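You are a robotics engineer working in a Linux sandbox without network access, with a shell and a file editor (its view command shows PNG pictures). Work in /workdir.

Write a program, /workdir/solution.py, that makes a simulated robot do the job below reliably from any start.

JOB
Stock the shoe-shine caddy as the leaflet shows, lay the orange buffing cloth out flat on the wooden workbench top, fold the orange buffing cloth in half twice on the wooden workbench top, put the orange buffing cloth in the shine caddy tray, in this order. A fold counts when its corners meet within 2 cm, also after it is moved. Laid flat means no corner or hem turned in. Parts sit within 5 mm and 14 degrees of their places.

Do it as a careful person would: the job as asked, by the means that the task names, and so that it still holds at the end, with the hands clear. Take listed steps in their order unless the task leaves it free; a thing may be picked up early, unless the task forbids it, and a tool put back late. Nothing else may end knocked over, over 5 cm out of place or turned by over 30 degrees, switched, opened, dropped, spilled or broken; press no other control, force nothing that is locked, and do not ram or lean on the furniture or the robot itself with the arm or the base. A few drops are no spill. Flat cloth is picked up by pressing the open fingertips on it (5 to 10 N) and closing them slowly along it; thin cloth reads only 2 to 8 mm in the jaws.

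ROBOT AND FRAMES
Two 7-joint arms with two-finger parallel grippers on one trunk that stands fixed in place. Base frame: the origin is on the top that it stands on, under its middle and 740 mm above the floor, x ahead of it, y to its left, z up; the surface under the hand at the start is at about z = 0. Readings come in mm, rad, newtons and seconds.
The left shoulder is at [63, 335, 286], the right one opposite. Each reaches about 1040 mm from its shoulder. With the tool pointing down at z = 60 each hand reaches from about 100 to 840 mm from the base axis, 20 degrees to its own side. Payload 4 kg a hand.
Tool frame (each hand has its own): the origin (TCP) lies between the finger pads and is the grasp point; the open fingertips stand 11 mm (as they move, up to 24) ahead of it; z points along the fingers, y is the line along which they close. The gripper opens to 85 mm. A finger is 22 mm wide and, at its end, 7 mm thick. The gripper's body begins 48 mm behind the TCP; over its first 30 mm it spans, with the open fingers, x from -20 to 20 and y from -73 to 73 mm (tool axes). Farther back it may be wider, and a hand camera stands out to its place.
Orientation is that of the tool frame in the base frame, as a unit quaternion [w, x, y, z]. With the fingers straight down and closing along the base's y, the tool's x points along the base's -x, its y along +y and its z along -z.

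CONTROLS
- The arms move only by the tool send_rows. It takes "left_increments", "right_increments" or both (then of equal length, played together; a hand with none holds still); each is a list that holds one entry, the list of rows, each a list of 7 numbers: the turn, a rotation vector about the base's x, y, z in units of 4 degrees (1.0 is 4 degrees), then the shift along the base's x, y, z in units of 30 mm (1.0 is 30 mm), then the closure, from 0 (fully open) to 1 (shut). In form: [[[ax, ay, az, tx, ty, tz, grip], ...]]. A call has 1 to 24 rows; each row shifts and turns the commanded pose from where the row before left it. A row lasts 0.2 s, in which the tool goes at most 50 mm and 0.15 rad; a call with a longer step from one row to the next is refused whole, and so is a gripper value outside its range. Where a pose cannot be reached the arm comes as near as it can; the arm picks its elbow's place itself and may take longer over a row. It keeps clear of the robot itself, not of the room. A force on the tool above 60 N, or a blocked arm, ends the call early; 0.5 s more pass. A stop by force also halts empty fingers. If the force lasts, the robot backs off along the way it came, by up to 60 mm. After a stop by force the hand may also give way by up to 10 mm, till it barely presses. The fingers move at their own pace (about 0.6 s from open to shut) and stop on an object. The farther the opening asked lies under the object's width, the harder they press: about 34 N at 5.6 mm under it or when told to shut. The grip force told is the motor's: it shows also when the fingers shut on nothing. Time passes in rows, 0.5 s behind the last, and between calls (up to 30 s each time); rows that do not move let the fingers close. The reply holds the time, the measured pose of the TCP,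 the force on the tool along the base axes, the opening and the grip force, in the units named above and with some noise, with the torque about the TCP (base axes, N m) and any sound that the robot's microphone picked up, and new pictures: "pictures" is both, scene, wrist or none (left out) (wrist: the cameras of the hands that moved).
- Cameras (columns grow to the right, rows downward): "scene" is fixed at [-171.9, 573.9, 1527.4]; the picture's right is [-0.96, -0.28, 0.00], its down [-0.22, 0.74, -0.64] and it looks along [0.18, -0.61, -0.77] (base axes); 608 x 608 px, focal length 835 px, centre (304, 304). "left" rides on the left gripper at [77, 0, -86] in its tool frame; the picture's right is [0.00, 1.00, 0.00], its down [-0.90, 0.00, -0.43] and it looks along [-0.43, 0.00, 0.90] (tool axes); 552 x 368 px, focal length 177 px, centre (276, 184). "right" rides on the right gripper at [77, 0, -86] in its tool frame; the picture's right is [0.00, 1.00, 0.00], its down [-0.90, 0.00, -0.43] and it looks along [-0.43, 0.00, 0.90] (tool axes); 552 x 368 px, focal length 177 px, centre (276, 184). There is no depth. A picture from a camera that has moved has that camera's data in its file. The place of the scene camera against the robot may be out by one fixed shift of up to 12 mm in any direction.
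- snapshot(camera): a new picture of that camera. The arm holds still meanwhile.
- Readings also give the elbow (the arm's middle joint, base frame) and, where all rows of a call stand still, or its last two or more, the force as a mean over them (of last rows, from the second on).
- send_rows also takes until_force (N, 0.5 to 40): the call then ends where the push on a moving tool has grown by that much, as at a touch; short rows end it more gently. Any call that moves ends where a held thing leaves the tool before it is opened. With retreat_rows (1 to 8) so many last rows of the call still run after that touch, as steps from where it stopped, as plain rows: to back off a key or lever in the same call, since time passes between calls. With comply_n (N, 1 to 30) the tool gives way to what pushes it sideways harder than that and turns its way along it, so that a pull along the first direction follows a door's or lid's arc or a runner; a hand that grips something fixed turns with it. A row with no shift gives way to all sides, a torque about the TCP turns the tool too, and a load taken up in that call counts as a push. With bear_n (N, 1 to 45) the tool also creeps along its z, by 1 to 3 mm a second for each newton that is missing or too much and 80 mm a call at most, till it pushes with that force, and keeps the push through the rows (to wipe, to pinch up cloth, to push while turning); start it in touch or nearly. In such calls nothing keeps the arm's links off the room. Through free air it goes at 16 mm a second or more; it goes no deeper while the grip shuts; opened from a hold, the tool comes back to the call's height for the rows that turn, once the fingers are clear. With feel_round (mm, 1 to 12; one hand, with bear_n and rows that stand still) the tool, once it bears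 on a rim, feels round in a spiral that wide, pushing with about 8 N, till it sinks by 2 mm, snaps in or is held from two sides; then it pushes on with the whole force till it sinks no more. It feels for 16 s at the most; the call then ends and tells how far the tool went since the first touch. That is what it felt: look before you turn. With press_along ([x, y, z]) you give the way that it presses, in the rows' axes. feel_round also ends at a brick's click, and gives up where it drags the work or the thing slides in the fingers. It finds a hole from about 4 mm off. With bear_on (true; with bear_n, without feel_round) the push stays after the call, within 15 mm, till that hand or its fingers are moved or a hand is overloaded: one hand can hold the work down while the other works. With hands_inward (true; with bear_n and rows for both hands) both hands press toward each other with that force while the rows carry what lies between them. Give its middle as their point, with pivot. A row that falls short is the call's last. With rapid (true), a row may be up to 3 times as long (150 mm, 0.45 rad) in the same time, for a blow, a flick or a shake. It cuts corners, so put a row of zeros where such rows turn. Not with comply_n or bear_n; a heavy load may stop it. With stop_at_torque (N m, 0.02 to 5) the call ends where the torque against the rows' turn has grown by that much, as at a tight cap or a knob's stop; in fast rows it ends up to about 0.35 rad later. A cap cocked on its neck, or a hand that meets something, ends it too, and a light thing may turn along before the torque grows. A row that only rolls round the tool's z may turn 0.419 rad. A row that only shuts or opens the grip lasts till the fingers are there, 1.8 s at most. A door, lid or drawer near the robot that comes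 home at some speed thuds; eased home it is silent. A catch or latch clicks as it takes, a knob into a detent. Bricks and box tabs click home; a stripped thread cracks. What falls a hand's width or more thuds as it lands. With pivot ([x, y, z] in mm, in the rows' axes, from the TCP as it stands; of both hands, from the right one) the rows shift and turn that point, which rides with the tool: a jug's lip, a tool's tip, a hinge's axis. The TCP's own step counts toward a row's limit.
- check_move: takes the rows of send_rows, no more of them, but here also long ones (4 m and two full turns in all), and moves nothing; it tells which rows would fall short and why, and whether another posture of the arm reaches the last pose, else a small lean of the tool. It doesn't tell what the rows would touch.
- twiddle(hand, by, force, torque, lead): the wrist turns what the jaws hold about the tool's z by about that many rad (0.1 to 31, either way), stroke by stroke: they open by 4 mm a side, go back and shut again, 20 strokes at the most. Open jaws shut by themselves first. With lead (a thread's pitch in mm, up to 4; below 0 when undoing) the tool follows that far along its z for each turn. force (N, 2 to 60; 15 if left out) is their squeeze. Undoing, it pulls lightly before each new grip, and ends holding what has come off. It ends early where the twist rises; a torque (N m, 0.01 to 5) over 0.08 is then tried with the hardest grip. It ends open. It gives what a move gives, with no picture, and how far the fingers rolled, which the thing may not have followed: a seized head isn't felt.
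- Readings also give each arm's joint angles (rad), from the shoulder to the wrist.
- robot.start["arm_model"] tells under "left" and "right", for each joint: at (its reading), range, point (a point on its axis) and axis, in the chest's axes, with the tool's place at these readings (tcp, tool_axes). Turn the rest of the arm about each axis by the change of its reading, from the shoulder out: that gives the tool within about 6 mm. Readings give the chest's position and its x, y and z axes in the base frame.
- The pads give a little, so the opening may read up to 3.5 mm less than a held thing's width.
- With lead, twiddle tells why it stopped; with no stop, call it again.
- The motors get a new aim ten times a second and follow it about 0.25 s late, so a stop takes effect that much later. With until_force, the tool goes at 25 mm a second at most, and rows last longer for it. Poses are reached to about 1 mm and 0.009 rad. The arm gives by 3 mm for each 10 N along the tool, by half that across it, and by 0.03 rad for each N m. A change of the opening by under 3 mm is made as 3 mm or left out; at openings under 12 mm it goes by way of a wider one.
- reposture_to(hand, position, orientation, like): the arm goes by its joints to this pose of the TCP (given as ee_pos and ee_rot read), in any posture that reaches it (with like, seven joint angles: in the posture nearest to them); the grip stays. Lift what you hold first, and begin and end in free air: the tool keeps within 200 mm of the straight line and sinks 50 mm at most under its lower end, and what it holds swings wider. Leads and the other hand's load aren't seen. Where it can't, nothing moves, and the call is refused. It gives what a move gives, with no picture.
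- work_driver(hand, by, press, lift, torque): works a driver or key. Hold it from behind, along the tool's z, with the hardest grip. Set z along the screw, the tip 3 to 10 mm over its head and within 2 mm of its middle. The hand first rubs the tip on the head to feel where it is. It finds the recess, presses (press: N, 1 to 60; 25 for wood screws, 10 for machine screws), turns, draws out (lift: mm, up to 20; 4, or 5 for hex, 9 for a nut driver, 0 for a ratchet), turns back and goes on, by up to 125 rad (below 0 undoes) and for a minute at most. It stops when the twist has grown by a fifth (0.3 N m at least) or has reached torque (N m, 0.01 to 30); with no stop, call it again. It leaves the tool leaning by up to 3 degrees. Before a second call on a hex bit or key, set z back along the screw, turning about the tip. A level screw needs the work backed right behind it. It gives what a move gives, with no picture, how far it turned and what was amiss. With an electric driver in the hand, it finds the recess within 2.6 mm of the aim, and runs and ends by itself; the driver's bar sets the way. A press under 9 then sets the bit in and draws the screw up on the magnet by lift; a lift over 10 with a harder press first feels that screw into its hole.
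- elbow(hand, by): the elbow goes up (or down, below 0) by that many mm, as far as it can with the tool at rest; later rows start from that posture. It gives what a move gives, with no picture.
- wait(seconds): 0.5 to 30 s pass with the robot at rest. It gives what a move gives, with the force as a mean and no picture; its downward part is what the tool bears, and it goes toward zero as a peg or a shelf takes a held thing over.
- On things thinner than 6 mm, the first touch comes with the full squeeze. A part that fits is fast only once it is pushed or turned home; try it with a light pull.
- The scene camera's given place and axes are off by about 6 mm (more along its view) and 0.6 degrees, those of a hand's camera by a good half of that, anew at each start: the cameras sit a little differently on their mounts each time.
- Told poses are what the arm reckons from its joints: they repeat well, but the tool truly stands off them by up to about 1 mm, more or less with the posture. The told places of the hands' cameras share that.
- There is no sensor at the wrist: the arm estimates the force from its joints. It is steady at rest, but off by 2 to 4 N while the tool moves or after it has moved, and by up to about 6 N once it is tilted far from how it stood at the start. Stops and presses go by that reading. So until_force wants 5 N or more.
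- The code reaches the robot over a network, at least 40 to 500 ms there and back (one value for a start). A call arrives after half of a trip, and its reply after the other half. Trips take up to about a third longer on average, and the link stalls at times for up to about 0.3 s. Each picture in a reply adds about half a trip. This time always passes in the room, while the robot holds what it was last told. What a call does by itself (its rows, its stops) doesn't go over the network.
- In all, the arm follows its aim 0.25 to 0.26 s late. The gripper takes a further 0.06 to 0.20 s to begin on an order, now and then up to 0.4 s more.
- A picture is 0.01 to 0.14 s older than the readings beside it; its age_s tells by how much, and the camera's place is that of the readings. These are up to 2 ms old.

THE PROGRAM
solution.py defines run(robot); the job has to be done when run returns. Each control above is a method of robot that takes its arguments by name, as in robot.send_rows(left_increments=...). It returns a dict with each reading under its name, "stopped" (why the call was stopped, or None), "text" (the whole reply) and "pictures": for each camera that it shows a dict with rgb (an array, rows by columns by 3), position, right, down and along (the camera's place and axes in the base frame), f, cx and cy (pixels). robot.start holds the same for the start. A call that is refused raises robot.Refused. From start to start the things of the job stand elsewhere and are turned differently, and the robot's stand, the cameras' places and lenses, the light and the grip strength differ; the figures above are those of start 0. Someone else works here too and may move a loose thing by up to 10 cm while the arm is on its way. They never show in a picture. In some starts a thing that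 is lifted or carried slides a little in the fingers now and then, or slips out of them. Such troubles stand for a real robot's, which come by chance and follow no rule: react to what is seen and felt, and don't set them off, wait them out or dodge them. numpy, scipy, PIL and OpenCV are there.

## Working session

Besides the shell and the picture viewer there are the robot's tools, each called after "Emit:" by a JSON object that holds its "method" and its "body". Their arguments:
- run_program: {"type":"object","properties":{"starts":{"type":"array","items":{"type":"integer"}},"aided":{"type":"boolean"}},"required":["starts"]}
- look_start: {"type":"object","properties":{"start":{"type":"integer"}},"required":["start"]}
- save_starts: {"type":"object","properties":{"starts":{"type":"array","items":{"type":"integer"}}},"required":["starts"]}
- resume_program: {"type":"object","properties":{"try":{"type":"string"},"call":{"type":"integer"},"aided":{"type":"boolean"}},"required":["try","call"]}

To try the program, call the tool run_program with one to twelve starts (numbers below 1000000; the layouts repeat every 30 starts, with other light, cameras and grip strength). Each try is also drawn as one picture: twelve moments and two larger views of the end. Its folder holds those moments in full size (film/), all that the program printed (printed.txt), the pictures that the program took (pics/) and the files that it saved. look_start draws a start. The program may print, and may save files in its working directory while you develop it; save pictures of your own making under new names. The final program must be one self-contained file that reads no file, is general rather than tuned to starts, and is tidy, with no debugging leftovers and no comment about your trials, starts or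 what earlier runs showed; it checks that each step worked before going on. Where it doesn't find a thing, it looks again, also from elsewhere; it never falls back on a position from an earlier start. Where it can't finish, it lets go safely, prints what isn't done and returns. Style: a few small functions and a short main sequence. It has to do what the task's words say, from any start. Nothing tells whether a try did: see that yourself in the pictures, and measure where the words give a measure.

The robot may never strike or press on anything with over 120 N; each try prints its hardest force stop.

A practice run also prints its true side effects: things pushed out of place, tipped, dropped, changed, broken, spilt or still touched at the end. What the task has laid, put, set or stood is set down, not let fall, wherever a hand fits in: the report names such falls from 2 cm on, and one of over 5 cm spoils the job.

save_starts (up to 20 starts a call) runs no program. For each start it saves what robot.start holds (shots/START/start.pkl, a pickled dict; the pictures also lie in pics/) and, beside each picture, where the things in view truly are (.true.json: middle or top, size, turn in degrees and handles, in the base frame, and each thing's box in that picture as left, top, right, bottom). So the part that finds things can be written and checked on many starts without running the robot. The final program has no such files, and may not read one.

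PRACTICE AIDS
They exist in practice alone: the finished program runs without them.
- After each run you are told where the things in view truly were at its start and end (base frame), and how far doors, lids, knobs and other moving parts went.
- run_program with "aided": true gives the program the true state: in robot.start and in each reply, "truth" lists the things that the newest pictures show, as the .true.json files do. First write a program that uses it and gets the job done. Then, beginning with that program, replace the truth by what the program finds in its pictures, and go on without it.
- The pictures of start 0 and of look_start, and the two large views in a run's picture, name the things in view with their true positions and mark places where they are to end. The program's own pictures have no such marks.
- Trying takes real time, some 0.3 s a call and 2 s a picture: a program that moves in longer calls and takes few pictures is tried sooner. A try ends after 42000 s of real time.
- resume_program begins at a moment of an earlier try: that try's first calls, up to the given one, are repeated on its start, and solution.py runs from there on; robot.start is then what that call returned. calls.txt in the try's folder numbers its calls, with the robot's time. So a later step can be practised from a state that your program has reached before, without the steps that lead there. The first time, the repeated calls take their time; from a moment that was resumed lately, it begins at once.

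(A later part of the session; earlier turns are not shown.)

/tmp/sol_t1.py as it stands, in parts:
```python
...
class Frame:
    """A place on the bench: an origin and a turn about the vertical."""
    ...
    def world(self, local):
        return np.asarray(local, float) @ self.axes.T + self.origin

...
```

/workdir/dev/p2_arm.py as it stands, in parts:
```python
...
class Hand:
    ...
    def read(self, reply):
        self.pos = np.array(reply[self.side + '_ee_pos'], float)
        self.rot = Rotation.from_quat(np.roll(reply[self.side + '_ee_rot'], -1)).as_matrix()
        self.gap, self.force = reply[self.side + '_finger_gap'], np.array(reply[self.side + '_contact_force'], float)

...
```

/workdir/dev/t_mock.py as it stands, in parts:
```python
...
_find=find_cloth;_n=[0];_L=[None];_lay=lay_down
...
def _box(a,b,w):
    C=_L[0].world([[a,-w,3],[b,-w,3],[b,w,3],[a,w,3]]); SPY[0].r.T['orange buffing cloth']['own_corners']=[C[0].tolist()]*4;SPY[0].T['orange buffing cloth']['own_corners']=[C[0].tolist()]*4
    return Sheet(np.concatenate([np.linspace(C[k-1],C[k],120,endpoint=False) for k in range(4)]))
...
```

```bash
cd /workdir && cat dev/x_cloth.py dev/x_note.py dev/x_spy.py dev/t_mock.py dev/p4b_leaflet.py dev/p0_head.py
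```

```text
def vary():
    c = lambda *a: a[CTX['rng'].integers(len(a))]
    V.update(ear=c(32, 46, 61, 61), inset=c(4, 11), fling=c(True, True, False), drop=c(10, 20), bias=c(0, 4), gap2=c(56, 72), two=c(False, True), tray=c('corner', 'corner', 'crease'))
def run(robot):
    spy = Spy(robot); hands = [Hand(spy, s) for s in ('left', 'right')]
    try:
        bench = survey(hands); T = spy.T; CTX.update(hands=hands, bench=bench, rng=np.random.default_rng(abs(int(T['caddy leaflet']['centre'][0] + 7 * T['caddy leaflet']['centre'][1]))))
        bench.furnish(bench.leaflet, [Part(k, np.array(T[TRUE[k.name]]['centre']) - UP * k.length / 2, UP) for k in KINDS if TRUE[k.name] in T] + [Part(k, bench.caddy.world(k.well), UP) for k in KINDS])
        slide_leaflet(hands, bench, Frame(*bench.caddy.world([170, 345, 0])[:2], bench.caddy.yaw), 60)
        sheet = find_cloth(hands, bench, bench.middle - 220 * bench.caddy.axes[:, 1]); held = None
        while True:
            STAGE[0] = 'flat'; sheet = flatten(hands, bench, sheet, held); held = None
            STAGE[0] = 'f1'; first = carried(hands, bench, first_folds(hands, bench, sheet))
            sheet = find_cloth(hands, bench, first.world([-70, 0, 0]) if first else bench.middle, 330)
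            if not first: continue
            note('f1', sheet, first)
            STAGE[0] = 'f2'; second = carried(hands, bench, second_folds(hands, bench, sheet, first.axes[:, 0]))
            sheet = find_cloth(hands, bench, second.world([-60, 0, 0]) if second else bench.middle, 310)
            if not second: continue
            note('f2', sheet, second); way = -unit(first.axes[:, 0] + second.axes[:, 0]); K = true_cloth()[1]
            if spread_of(K) > 60: continue
            way = unit(at_height(K.mean(0) - sheet.middle, 0)); peek('p2', K.mean(0), way)
            STAGE[0] = 'f3'; third = carried(hands, bench, stowings(hands, bench, sheet, way, second.axes[:, 0]))
            sheet = find_cloth(hands, bench, bench.caddy.world([0, 36, 0]) if third else sheet.middle, 330)
            if third: note('f3', sheet, bench.caddy)
    except Exception:
        import traceback; log(traceback.format_exc()[-300:])
    dump()

NPIC = [0]; STAGE = ['flat']; CTX = {}
def spread_of(K): return round(max(np.linalg.norm(a - b) for a, b in combinations(K, 2)))
def true_cloth(): c = SPY[0].T['orange buffing cloth']; return c, np.array(c['own_corners'], float)
def keep(v): return (v.picture, v.pos, v.rot, v.gap)
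def peek(tag, point, outward, z=55):
    hands, bench = CTX['hands'], CTX['bench']; r = hands[1]; r.opening = OPEN
    pos, rot, room = r.eased(at_height(point - 5 * outward, z), pointing(bearing(-outward), 0.5), bench.solids)
    if room > 5 and travel(r, (pos, rot), bench.solids):
        v = r.look(); DATA.append(dict(tag=tag, t=SPY[0].t, K=true_cloth()[1], views=[keep(v)]))
    rise([r], bench.solids)
def note(tag, x, *more):
    spy = SPY[0]
    if tag in ('parts', 'close', 'near', 'held', 'down', 'felt', 'plan'): return note_stock(tag, x, *more)
    if tag == 'leaflet':
        t = spy.T['caddy leaflet']; f = lambda F: (*r0(F.origin[:2]), r0(np.degrees(wrapped(F.yaw))))
        return log(tag, round(spy.t), 'seen', f(x), 'expected', f(more[0]), 'true', r0(t['centre'][:2]), t['yaw'])
    if isinstance(x, Carry):
        hs = list(x.poses); r = CTX['hands'][1]; v = r.look(); c, K = true_cloth(); tips = np.array([h.pos + tip_ahead(h.gap) * h.rot[:, 2] for h in hs])
        DATA.append(dict(tag=tag, stage=STAGE[0], t=spy.t, K=K, open=c['lies_open'], tips=tips, gaps=[h.gap for h in hs], lane=[*x.lane.origin[:2], x.lane.yaw], V=dict(V), ear=x.ear, views=[keep(v)]))
        if tag == 'carry': log(f'  carry t{spy.t:.0f}', ''.join(h.side[0] for h in hs), 'lane', r0(CTX['bench'].caddy.local(x.lane.origin)[:2]), r0(np.degrees(wrapped(x.lane.yaw - CTX['bench'].caddy.yaw))), 'm', round(x.merit), 'ear', round(x.ear), 'gaps', [h.gap for h in hs])
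        return
    c, K = true_cloth(); NPIC[0] += 1; pic = spy.last['pictures']['right']; r = CTX['hands'][1]; W = View(pic, r.pos, r.rot, r.gap, r.mount)
    DATA.append(dict(tag=tag, t=spy.t, K=K, ring=x.ring, open=c['lies_open'], top=c['top_z'], V=dict(V), views=[keep(W)]))
    ctr = x.middle; n = 260; k = 1.9 if x.share > 0.35 or tag == 'flat' else 1.1
    I, J = np.meshgrid(np.arange(n), np.arange(n)); X = np.stack([(I - n / 2) * k, (n / 2 - J) * k, I * 0 + 20 * (tag == 'f3')], -1) @ CTX['bench'].caddy.axes.T + ctr
    im = sample(pic['rgb'], W.project(X))[:, :, ::-1].copy()
    for q in (K - ctr) @ CTX['bench'].caddy.axes: cv2.circle(im, (int(round(n / 2 + q[0] / k)), int(round(n / 2 - q[1] / k))), 2, (255, 0, 0), -1)
    cv2.putText(im, f'{NPIC[0]}{tag} ' + (f'{c["lies_open"]}' if tag in ('flat', 'f1') else f'{spread_of(K)}'), (4, 252), 0, .7, (255, 255, 255), 2); cv2.imwrite(f'top_{NPIC[0]:02d}{tag}.png', im)
    t = f'{NPIC[0]} {tag} t{spy.t:.0f} share {x.share:.2f} ' + (f'sides {r0(x.sides)} blunt {x.blunt.max():.0f} rag {x.ragged.max():.0f} ' if x.share > 0.8 or tag != 'flat' else '') + f'| open {c["lies_open"]} top {c["top_z"]:.0f}'
    if tag == 'flat': log(t, r0(np.linalg.norm(K - np.roll(K, -1, 0), axis=1)), r0(K[:, 2]) if x.share > 0.8 else '')
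    else: L = more[0].local(K); log(t, r0(L), 'spread', spread_of(K) if tag != 'f1' else sorted(round(np.linalg.norm(a - b)) for a, b in combinations(K, 2))[:2])
    vary()
def dump():
    if 'bench' in CTX: b = CTX['bench']; pickle.dump((DATA, CTX['hands'][1].mount, b.wood, [*b.caddy.origin[:2], b.caddy.yaw]), open('data.pkl', 'wb'))


# ---- dev only: truth bookkeeping, logging
import pickle, sys
LOG = open('log.txt', 'w', buffering=1); CALLS = open('moves.txt', 'w', buffering=1); SPY = []; DATA = []; LIMIT = [1300]
def log(*a): print(*a, file=LOG); print('#', *a, file=CALLS)
def r0(x): return np.round(np.asarray(x, float)).astype(int).tolist()
def r1(x): return np.round(np.asarray(x, float), 1).tolist()
class Spy:
    def __init__(s, robot):
        s.r = robot; s.start = robot.start; s.Refused = robot.Refused; s.T = {}; s.t = 0; s.n = 0; s.note(robot.start); SPY.append(s)
    def note(s, rep):
        for t in rep.get('truth') or []: s.T[t['name']] = t
        s.t = rep.get('time_s', s.t); s.last = rep
        for l in rep['text'].split('\n'):
            if l and not l.startswith(('time_s', 'left_', 'right_', 'chest', 'taken', 'left joints', 'right joints', 'stops so far', 'hardest press')) and 'changed by as much' not in l and 'every row' not in l:
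                log('  !', s.t, l.replace('out of reach, approached as far as the arm can', 'short')[:170])
        return rep
    def __getattr__(s, name):
        def call(**k):
            try: rep = s.note(getattr(s.r, name)(**k))
            except s.Refused as e: log('  ! refused', name, str(e)[:150]); raise
            if s.t > LIMIT[0]: LIMIT[0] = 1e9; raise Unfinished('dev time limit')
            s.n += 1; f = sys._getframe(1); who = []
            while f and len(who) < 2:
                if f.f_code.co_name not in ('send', 'move', 'grip', 'shift', '<listcomp>', '<genexpr>'): who.append(f.f_code.co_name)
                f = f.f_back
            hs = [h for h in ('left', 'right') if (h + '_increments' in k or k.get('hand') == h) and h + '_ee_pos' in rep]
            print(s.n, s.t, '<'.join(who), name[:4], {a: b for a, b in k.items() if np.isscalar(b) and a != 'hand'} or '', 'STOP' if rep.get('stopped') else '',
                  *[f"{h[0]}{r1(rep[h + '_ee_pos'])} F{r0(rep[h + '_contact_force'])} g{rep[h + '_finger_gap']} q{r1(rep[h + '_joint angles'])}" for h in hs], file=CALLS)
            return rep
        return call
TRUE = dict(zip([k.name for k in KINDS], ('black polish tin', 'tan polish tin', 'leather cream bottle', 'polish dauber')))
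def part_error(p):
    if p is None: return None
    t = SPY[0].T.get(TRUE[p.kind.name]); c = p.at(p.kind.length / 2); tilt = round(float(np.degrees(arccos(p.axis[2]))))
    return (p.kind.name[:3], r1(c - t['centre']), tilt, t['tilt']) if t else (p.kind.name[:3], r0(c), tilt)
def note_stock(tag, *a):
    spy = SPY[0]
    if tag in ('parts', 'close', 'near', 'held'):
        log(tag, round(spy.t), *[part_error(p) for p in a[0]], r1(np.multiply(a[2:], 100)) or '')
        DATA.append(dict(tag=tag, t=spy.t, parts=[p and (p.kind.name, p.foot, p.axis) for p in a[0]], T=dict(spy.T), views=[(v.picture, v.pos, v.rot, v.gap) for v in a[1]]))
    elif tag == 'plan': log(' plan', round(spy.t), r0(np.degrees(a[0][:2])), a[0][2], 'take z', r1(a[1][1][:, 2]), 'give z', r1(a[2][1][:, 2]), 'y', r1(a[2][1][:, 1]), 'high', r0(a[3][0][0][2]))
    else: log(' ', tag, round(spy.t), r1(a[0]))
# smoke test with a scripted cloth: python3 dev/t_mock.py START
import sys
s=open('/workdir/solution.py').read()+'''
_find=find_cloth;_n=[0];_L=[None];_lay=lay_down
def lay_down(c,*a):
    _L[0]=c.lane;return _lay(c,*a)
def _box(a,b,w):
    C=_L[0].world([[a,-w,3],[b,-w,3],[b,w,3],[a,w,3]]); SPY[0].r.T['orange buffing cloth']['own_corners']=[C[0].tolist()]*4;SPY[0].T['orange buffing cloth']['own_corners']=[C[0].tolist()]*4
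    return Sheet(np.concatenate([np.linspace(C[k-1],C[k],120,endpoint=False) for k in range(4)]))
def find_cloth(h,b,g,*a):
    import time;s=_find(h,b,b.middle+[0,-100,0],*a);_n[0]+=1;n=_n[0];print(n,STAGE,round(time.process_time()),end='; ')
    if n>9: raise Unfinished('end')
    if STAGE[0]=='f1': return _box(-135,15,150)
    if STAGE[0] in('f2','f3'): return _box(-125,20,72)
    return s if n==1 else _box(-260,0,80) if n==2 else _box(-260,17,140) if n==3 else _box(-298,17,140) if n==4 else _box(-298,17,147)
def survey(hands):
    T=SPY[0].T;v=[View(d['pic'],d['pos'],d['rot'] if np.shape(d['rot'])==(3,3) else Rotation.from_quat(np.roll(d['rot'],-1)).as_matrix(),85,np.zeros(6)) for d in SPY[0].r.D if d['side']=='right']
    F=lambda t:Frame(*t['centre'][:2],np.radians(t['yaw']))
    return Bench(hands,v,wood_tone(v),F(T['wooden shine caddy']),F(T['caddy leaflet']))
_lf=look_for_leaflet
def look_for_leaflet(h,b,g): _lf(h,b,b.leaflet) if _n[0]==0 else 0; b.furnish(g,b.parts)
'''
open('/tmp/sol_t%s.py'%sys.argv[1],'w').write(s)
exec(open('/workdir/dev/mock.py').read().replace('/workdir/solution.py','/tmp/sol_t%s.py'%sys.argv[1]).replace('/tmp/mock','/tmp/mock'+sys.argv[1]))
print('\n'.join(l[:110] for l in open('log.txt').read().split('\n')))


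# ---------------------------------------------------------------- making room

def look_for_leaflet(hands, bench, guess):
    """Brings the leaflet's place up to date."""
    stand_by(hands[0])
    views = []
    for u in (-120, 60, -330, 200):
        views.append(look_from(hands[1], guess.world([u, -150, 400]), guess.yaw - np.pi / 2, bench.fixed, high=True))
        leaflet = find_leaflet(views, bench.wood, bench.caddy.yaw)
        if leaflet:
            note('leaflet', leaflet, guess, views)
            return bench.furnish(leaflet, bench.parts)
    raise Unfinished('the leaflet is not to be seen')


def slides_of(hands, start, goal, solids):
    """The ways to set a hand's fingertips on an end of the leaflet's foot and slide it, the farthest first.

    Each is the hand, the leaflet's places on the way and the hand's poses there.
    """
    states = np.linspace([*start.origin[:2], start.yaw], [*goal.origin[:2], start.yaw + wrapped(goal.yaw - start.yaw)], 21)
    places, found = [Frame(*state) for state in states], []
    for (hand, idle), (end, yaw), pitch in product((hands, hands[::-1]), ((-1, 0), (1, np.pi)), (0.4, 0.6)):
        rot = pointing(yaw, pitch)
        pos = [end * 195, 40, 2 + 11 * np.sin(pitch)] - tip_ahead(64) * rot[:, 2]
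        poses = [(place.world(pos), place.axes @ rot) for place in places]
        rooms = list(takewhile(lambda room: room > 6, (hand.room(*pose, 64, solids + [idle.at_rest(), plate_of(place)])
                                                       for place, pose in zip(places, poses))))
        if len(rooms) > 2:
            found.append((len(rooms) + min(min(rooms), 15) / 15 - 2 * pitch, hand, places[:len(rooms)], poses[:len(rooms)]))
    return [slide[1:] for slide in sorted(found, key=lambda slide: -slide[0])]


def slide_leaflet(hands, bench, goal, within):
    """Slides the leaflet by its foot to the goal, in as many goes as that takes."""
    place = bench.leaflet
    for _ in range(6):
        look_for_leaflet(hands, bench, place)
        if np.linalg.norm(bench.leaflet.world(LEAFLET) - goal.world(LEAFLET), axis=1).max() < within:
            return
        for hand, places, poses in slides_of(hands, bench.leaflet, goal, bench.fixed):
            (pos, rot), hand.opening = poses[0], 64
            stand_by(hands[hand is hands[0]])
            if travel(hand, (pos + rot @ [12, 0, -100], rot), bench.solids, high=True) and can_move({hand: poses[0]}, {hand: poses[-1]}):
                break
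        else:
            break
        if move({hand: (pos + 4 * UP, rot)}, step=12) and grip([hand], 64, rows=5, bear_n=13, press_along=[0, 0, -1]):
            place, (end, turned) = places[-1], poses[-1]
            move({hand: (at_height(end, hand.pos[2]), turned)}, step=18)
        grip([hand], 70)
        for way in (12 * UP, hand.rot @ [6, 0, -50], hand.rot @ [6, 0, -50]):
            shift([hand], way, step=14)
        rise([hand], bench.fixed + [plate_of(place)])
    raise Unfinished('the leaflet cannot be slid to its place')
"""Stocks the shoe-shine caddy, then lays the buffing cloth flat, folds it twice and puts it in the tray.

Lengths are in mm and angles in rad, in the robot's base frame unless a name says otherwise.
"""
from itertools import combinations, permutations, product, takewhile

import cv2
import numpy as np
from scipy import ndimage
from scipy.spatial.transform import Rotation

UP = np.array([0.0, 0.0, 1.0])
EDGE_STRENGTH = 0.5
OPEN = 85.0
UPPER_ARM, FOREARM, HAND = 421.0, 314.0, 310.0
```

```bash
cd /workdir && cat dev/p2_arm.py
```

```text
# ---------------------------------------------------------------- arms

HOVER = 310.0
RESTS = {'left': (60, 15, 430, 0.6), 'right': (290, -480, 390, 2.5)}
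LEANS = np.r_[[0 * UP], 0.22 * heading(np.arange(6) * np.pi / 3), 0.46 * heading((np.arange(8) + 0.5) * np.pi / 4)]


class Unfinished(Exception):
    """A step of the job could not be done."""


def pointing(yaw, pitch=0.0):
    """Tool axes with the fingers down and the camera behind them as seen along yaw.

    A pitch above zero swings the fingers away from the camera's side.
    """
    return turn(times(yaw, UP)) @ turn(times(pitch, [0, -1, 0])) @ np.diag([-1.0, 1.0, -1.0])


def tip_ahead(gap):
    """How far the fingertips stand ahead of the TCP."""
    return 24 - 13 * (gap / OPEN) ** 2.4


def hand_balls(gap):
    """Balls (x, y, z, radius in the tool frame) that fill the hand."""
    finger = [(x, 3.5, z, 3.7) for x in (-7.5, 7.5) for z in (-3.7, -15)]
    finger += [(0, 7, -33, 12), (0, 13, -50, 15), (0, 11, -73, 20)]
    fingers = [(x, side * (gap / 2 + y), tip_ahead(gap) + z, r) for x, y, z, r in finger for side in (-1, 1)]
    body = [(0, 0, -88, 40), (0, 0, -130, 43), (0, 0, -190, 48), (0, 0, -250, 48), (0, 0, -HAND, 56), (50, 0, -105, 18),
            (86, 0, -102, 26), (52, 26, -165, 27), (52, -26, -165, 27), (-48, 0, -118, 20)]
    return np.array(fingers + body, float)


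class Hand:
    """One arm, with its latest readings. Methods that take a pose also take arrays of poses."""

    def __init__(self, robot, side):
        model = robot.start['arm_model'][side]
        self.robot, self.side, self.sense = robot, side, model['axis'][0][2]
        self.shoulder = robot.start['chest position'] + at_height(model['point'][0], 0)
        self.mount, self.rest = np.zeros(6), (np.array(RESTS[side][:3], float), pointing(RESTS[side][3]))
        self.read(robot.start)
        self.opening = OPEN

    def read(self, reply):
        self.pos = np.array(reply[self.side + '_ee_pos'], float)
        self.rot = Rotation.from_quat(np.roll(reply[self.side + '_ee_rot'], -1)).as_matrix()
        self.gap, self.force = reply[self.side + '_finger_gap'], np.array(reply[self.side + '_contact_force'], float)

    def look(self):
        return View(self.robot.snapshot(camera=self.side)['pictures'][self.side], self.pos, self.rot, self.gap, self.mount)

    def posture(self, pos, rot):
        """The elbow, the joint angles and the room left to the arm's limits, with the elbow at its highest."""
        out = pos - HAND * rot[..., 2] - self.shoulder
        span, azimuth = np.linalg.norm(out, axis=-1), bearing(out)
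        shoulder = arccos(out[..., 2] / span) - arccos((UPPER_ARM ** 2 + span ** 2 - FOREARM ** 2) / (2 * UPPER_ARM * span))
        upper = times(np.sin(shoulder), heading(azimuth)) + times(np.cos(shoulder), UP)
        fore, across = unit(out - UPPER_ARM * upper), heading(azimuth + np.pi / 2)
        hinge = np.cross(fore, rot[..., 2])
        swivel = np.arctan2(dot(hinge, np.cross(across, fore)), dot(hinge, across))
        bend, twist = arccos(dot(fore, rot[..., 2])), np.arctan2(dot(hinge, rot[..., 0]), -dot(hinge, rot[..., 1]))
        inward, sideways = bend * np.cos(swivel), bend * np.sin(swivel)
        sideways = np.sign(sideways) * np.maximum(abs(sideways) - 0.3, 0)  # the elbow takes up a small sideways bend
        flip = np.where(-inward > abs(sideways), -1, 1)
        roll = np.arctan2(flip * sideways, flip * inward)
        twist = wrapped(twist + swivel - roll)
        angles = np.min([2.04 - bend, 3.05 - abs(twist), shoulder + 0.45], axis=0)
        joints = [azimuth, shoulder, 0 * span, arccos(dot(upper, fore)), roll, flip * bend, twist]
        return self.shoulder + UPPER_ARM * upper, np.stack(joints, -1), np.min([span - 243, 730 - span, 150 * angles], axis=0)

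    def balls(self, pos, rot, gap):
        """The centres and the radii of balls that fill the hand and the arm."""
        hand, elbow, wrist = hand_balls(gap), self.posture(pos, rot)[0], pos - HAND * rot[..., 2]
        arm = [wrist + k / 4 * (elbow - wrist) for k in (1, 2, 3, 4)] + [elbow + k / 5 * (self.shoulder - elbow) for k in (1, 2, 3)]
        centres = hand[:, :3] @ np.swapaxes(rot, -1, -2) + pos[..., None, :]
        return np.concatenate([centres, np.stack(arm, -2)], -2), np.r_[hand[:, 3], [56] * len(arm)]

    def room(self, pos, rot, gap, solids):
        """The least room that a pose leaves, to the arm's limits or to the solids."""
        return np.minimum(self.posture(pos, rot)[2], clearance(*self.balls(pos, rot, gap), solids))

    def eased(self, point, rot, solids, ahead=0.0, gap=OPEN):
        """The pose that puts the place so far ahead of the TCP on the point, leant to gain room; and that room."""
        rots = turn(LEANS) @ rot[..., None, :, :]
        room = self.room(point[..., None, :] - ahead * rots[..., 2], rots, gap, solids)
        best = (np.minimum(room, 25) - 20 * np.linalg.norm(LEANS, axis=1)).argmax(-1)[..., None]
        rot = np.take_along_axis(rots, best[..., None, None], -3)[..., 0, :, :]
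        return point - ahead * rot[..., 2], rot, np.take_along_axis(room, best, -1)[..., 0]

    def at_rest(self):
        return Solid(self.rest[0] + 180 * UP, [85, 0, 205])

    def way(self, start, goal, shares):
        """Poses on the straight way; the turn about the vertical goes the way round that the wrist can follow."""
        ends = []
        for pos, rot in (start, goal):
            lean = unit(np.cross(-UP, rot[:, 2])) * arccos(-rot[2, 2])
            about = np.pi + self.posture(pos, rot)[1][[0, 6]].sum()
            ends.append(np.r_[pos, lean, about + wrapped(bearing(-turn(-lean) @ rot[:, 0]) - about)])
        states = ends[0] + np.outer(shares, ends[1] - ends[0])
        return list(zip(states[:, :3], turn(states[:, 3:6]) @ pointing(states[:, 6])))


def rows_for(paths, openings):
    return {hand.side + '_increments': [[
        [*np.degrees(between(a[1], b[1])) / 4, *(b[0] - a[0]) / 30, float(np.clip(1 - opening / OPEN, 0, 1))]
        for a, b, opening in zip([(hand.pos, hand.rot)] + path, path, openings[hand])]] for hand, path in paths.items()}


def send(paths, openings, **options):
    """Plays one pose and one opening a row. Returns False if the hands did not get to the end."""
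    hands = list(paths)
    for first in range(0, len(paths[hands[0]]), 24):
        part, opening = ({hand: rows[hand][first:first + 24] for hand in hands} for rows in (paths, openings))
        reply = hands[0].robot.send_rows(**rows_for(part, opening), **options)
        for hand in hands:
            hand.read(reply)
            hand.opening = opening[hand][-1]
        if reply['stopped'] or any(np.linalg.norm(hand.pos - part[hand][-1][0]) > 12
                                   or np.linalg.norm(between(hand.rot, part[hand][-1][1])) > 0.09 for hand in hands):
            return False
    return True


def paths_through(goals, step, angle):
    paths = {hand: [(hand.pos, hand.rot)] for hand in goals[0]}
    for goal in goals:
        rows = 1
        for hand, path in paths.items():
            fine = hand.way(path[-1], goal[hand], np.linspace(0, 1, 11))
            rows = max(rows, np.linalg.norm(fine[-1][0] - fine[0][0]) / step,
                       10 * max(np.linalg.norm(between(a[1], b[1])) for a, b in zip(fine, fine[1:])) / angle)
        for hand, path in paths.items():
            path += hand.way(path[-1], goal[hand], np.linspace(0, 1, int(np.ceil(rows)) + 1)[1:])
    return {hand: path[1:] for hand, path in paths.items()}


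def move(*goals, step=42, angle=0.125, **options):
    """Takes the hands through the goals, each a dict of hand to pose. Returns whether they got there."""
    paths = paths_through(goals, step, angle)
    return send(paths, {hand: [hand.opening] * len(path) for hand, path in paths.items()}, **options)


def can_move(*goals):
    paths = paths_through(goals, 1000, 1.5)
    robot = next(iter(paths)).robot
    try:
        reply = robot.check_move(**rows_for(paths, {hand: [hand.opening] * len(path) for hand, path in paths.items()}))
    except robot.Refused:
        return False
    return 'would fall short' not in reply['text']


def grip(hands, opening, rows=1, slides=(0, 0), **options):
    """Brings the fingers to an opening, while each hand slides so far along the line of its fingers."""
    shares = np.linspace(0, 1, rows + 1)[1:]
    return send({hand: [(hand.pos + share * slide * hand.rot[:, 1], hand.rot) for share in shares] for hand, slide in zip(hands, slides)},
                {hand: hand.opening + shares * (opening - hand.opening) for hand in hands}, **options)


def shift(hands, by, **options):
    return move({hand: (hand.pos + by, hand.rot) for hand in hands}, **options)


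def rise(hands, solids):
    low = [hand for hand in hands if hand.pos[2] < HOVER - 10]
    return not low or move({hand: hand.eased(at_height(hand.pos, HOVER), hand.rot, solids, gap=hand.opening)[:2] for hand in low})


def swing(hand, pos, rot):
    """Goes to a pose high over the bench and takes up the posture with the elbow at its highest."""
    like = hand.posture(pos, rot)[1] * np.where(np.arange(7) % 2, 1, hand.sense)
    try:
        hand.read(hand.robot.reposture_to(hand=hand.side, position=pos.tolist(), like=like.tolist(),
                                          orientation=np.roll(Rotation.from_matrix(rot).as_quat(), 1).tolist()))
    except hand.robot.Refused:
        return can_move({hand: (pos, rot)}) and move({hand: (pos, rot)})
    return np.linalg.norm(hand.pos - pos) < 6


def stand_by(hand):
    """Takes a hand out of the way, to its own side."""
    return np.linalg.norm(hand.pos - hand.rest[0]) < 20 or swing(hand, *hand.rest)


def poses_along(hand, poses):
    """The places and the axes of the tool at short steps along a way."""
    steps = [step for a, b in zip(poses, poses[1:]) for step in hand.way(a, b, np.linspace(0, 1, 13))]
    return tuple(np.array(values) for values in zip(*steps))


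def travel(hand, pose, solids, high=False):
    """Takes a hand to a pose, over whatever stands between. By the high way the arm also takes up its best posture."""
    for up in () if high else (0, 60, 130):
        way = [(at_height(pos, max(hand.pos[2], pose[0][2]) + up), rot) for pos, rot in ((hand.pos, hand.rot), pose)]
        goals = [{hand: step} for step in way + [pose]]
        if hand.room(*poses_along(hand, way), hand.opening, solids).min() > 12 and can_move(*goals):
            return move(*goals)
    over = [hand.eased(at_height(pos, max(pos[2], HOVER)), rot, solids)[:2] for pos, rot in ((hand.pos, hand.rot), pose)]
    return move({hand: over[0]}) and swing(hand, *over[1]) and move({hand: pose})


def look_from(hand, point, yaw, solids, high=False):
    hand.opening = OPEN
    travel(hand, hand.eased(point, pointing(yaw), solids)[:2], solids, high)
    return hand.look()


class Solid:
    """A box, or a cylinder about its own z whose half sizes are (radius, 0, half its length)."""

    def __init__(self, centre, half, axes=np.eye(3)):
        self.centre, self.half, self.axes = np.array(centre, float), np.array(half, float), axes

    def distance(self, points):
        x, y, z = np.abs(np.tensordot(self.axes, points - self.centre, (0, -1)))
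        x, y = (np.hypot(x, y), 0 * y - 1e3) if self.half[1] == 0 else (x, y)
        x, y, z = x - self.half[0], y - self.half[1], z - self.half[2]
        outside = np.sqrt(np.maximum(x, 0) ** 2 + np.maximum(y, 0) ** 2 + np.maximum(z, 0) ** 2)
        return outside + np.minimum(np.maximum(np.maximum(x, y), z), 0)


def clearance(centres, radii, solids):
    return np.min([(solid.distance(centres) - radii).min(-1) for solid in solids], axis=0)


def apart(a, b):
    """The room between two arms, each given by its balls."""
    (centres_a, radii_a), (centres_b, radii_b) = ((centres[..., radii > 10, :], radii[radii > 10]) for centres, radii in (a, b))
    distance = np.linalg.norm(centres_a[..., None, :] - centres_b[..., None, :, :], axis=-1)
    return (distance - radii_a[:, None] - radii_b).min((-1, -2))


def robot_solids(hands):
    """The mast between the arms, and the arms' pedestals."""
    mast = [Solid([0, 0, 48], [50, 0, 48]), Solid([-18, 0, 106], [88, 30, 16]),
            Solid([-106, 0, 500], [20, 0, 410], turn([0, -0.265, 0]))]
    return mast + [Solid(at_height(hand.shoulder, 170), [48, 0, 170]) for hand in hands]
```

```bash
cd /workdir && sed -i 's/^def look_for_leaflet(h,b,g): .*/def look_for_leaflet(h,b,g): b.furnish(g,b.parts)/' dev/t_mock.py && timeout 500 python3 dev/t_mock.py 2 2>&1 | tail -40
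```

```text
calls 18 cpu 2
,b,b.middle+[0,-100,0],*a);_n[0]+=1;n=_n[0];print(n,STAGE,round(time.process_time()),end='; ')
                  ~~~~~^^^^^^^^^^^^^^^^^^^^^^^^^^^^
  File "/tmp/sol_t2.py", line 1132, in find_cloth
    raise Unfinished('the cloth is not to be seen')
<run_path>.Unfinished: the cloth is not to be seen
```

```bash
cd /workdir && python3 - <<'E'
s=open('dev/t_mock.py').read()
s=s.replace("import time;s=_find(h,b,b.middle+[0,-100,0],*a);","import time;_L[0]=_L[0] or Frame(*b.caddy.world([-370,140,0])[:2],b.caddy.yaw+1.5);s=_box(-150,0,80);")
open('dev/t_mock.py','w').write(s)
E
timeout 500 python3 dev/t_mock.py 2 2>&1 | tail -40
```

```text
1 ['flat'] 2; 2 ['flat'] 3; 3 ['flat'] 4; 4 ['flat'] 4; 5 ['flat'] 4; 6 ['f1'] 4; 7 ['f2'] 5; 8 ['f3'] 5; 9 ['flat'] 5; 10 ['f1'] 6; calls 155 cpu 5
1 flat t12 share 0.26 | open 0.25 top 61 [0, 0, 0, 0] 
  carry t19 l lane [-330, 463] 90 m 212 ear 0 gaps [3.0]
2 flat t28 share 0.45 | open 0.25 top 61 [0, 0, 0, 0] 
  carry t35 lr lane [-330, 433] 90 m 454 ear 0 gaps [3.0, 3.0]
3 flat t45 share 0.84 sides [280, 277, 280, 277] blunt 0 rag 0 | open 0.25 top 61 [0, 0, 0, 0] [3, 3, 3, 3]
  carry t52 rl lane [-330, 143] -90 m 556 ear 50 gaps [3.0, 3.0]
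4 flat t66 share 0.95 sides [280, 315, 280, 315] blunt 0 rag 0 | open 0.25 top 61 [0, 0, 0, 0] [3, 3, 3, 3]
5 flat t74 share 1.00 sides [294, 315, 294, 315] blunt 0 rag 0 | open 0.25 top 61 [0, 0, 0, 0] [3, 3, 3, 3]
  carry t81 rl lane [-330, 213] -90 m 142 ear 0 gaps [3.0, 3.0]
6 f1 t89 share 0.49 sides [300, 150, 300, 150] blunt 0 rag 0 | open 0.25 top 61 [[-135, -150, 3], [-135, -150,
  carry t96 lr lane [-255, 288] 0 m 33 ear 0 gaps [3.0, 3.0]
7 f2 t104 share 0.23 sides [145, 144, 145, 144] blunt 0 rag 0 | open 0.25 top 61 [[-125, -72, 3], [-125, -72, 
  carry t115 r lane [-60, -24] -135 m 45 ear 0 gaps [3.0]
8 f3 t124 share 0.23 sides [145, 144, 145, 144] blunt 0 rag 0 | open 0.25 top 61 [[-23, 115, 3], [-23, 115, 3]
9 flat t124 share 0.23 | open 0.25 top 61 [0, 0, 0, 0] 
  carry t130 r lane [-330, 463] 90 m 188 ear 0 gaps [3.0]
10 flat t140 share 1.00 sides [294, 315, 294, 315] blunt 0 rag 0 | open 0.25 top 61 [0, 0, 0, 0] [3, 3, 3, 3]
  carry t147 rl lane [-330, 213] -90 m 142 ear 0 gaps [3.0, 3.0]
 call last):
  File "/tmp/sol_t2.py", line 1565, in run
    sheet = find_cloth(hands, bench, first.world([-70, 0, 0]) if first else bench.middle, 330)
  File "/tmp/sol_t2.py", line 1589, in find_cloth
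    if n>9: raise Unfinished('end')
            ^^^^^^^^^^^^^^^^^^^^^^^
<run_path>.Unfinished: end
```

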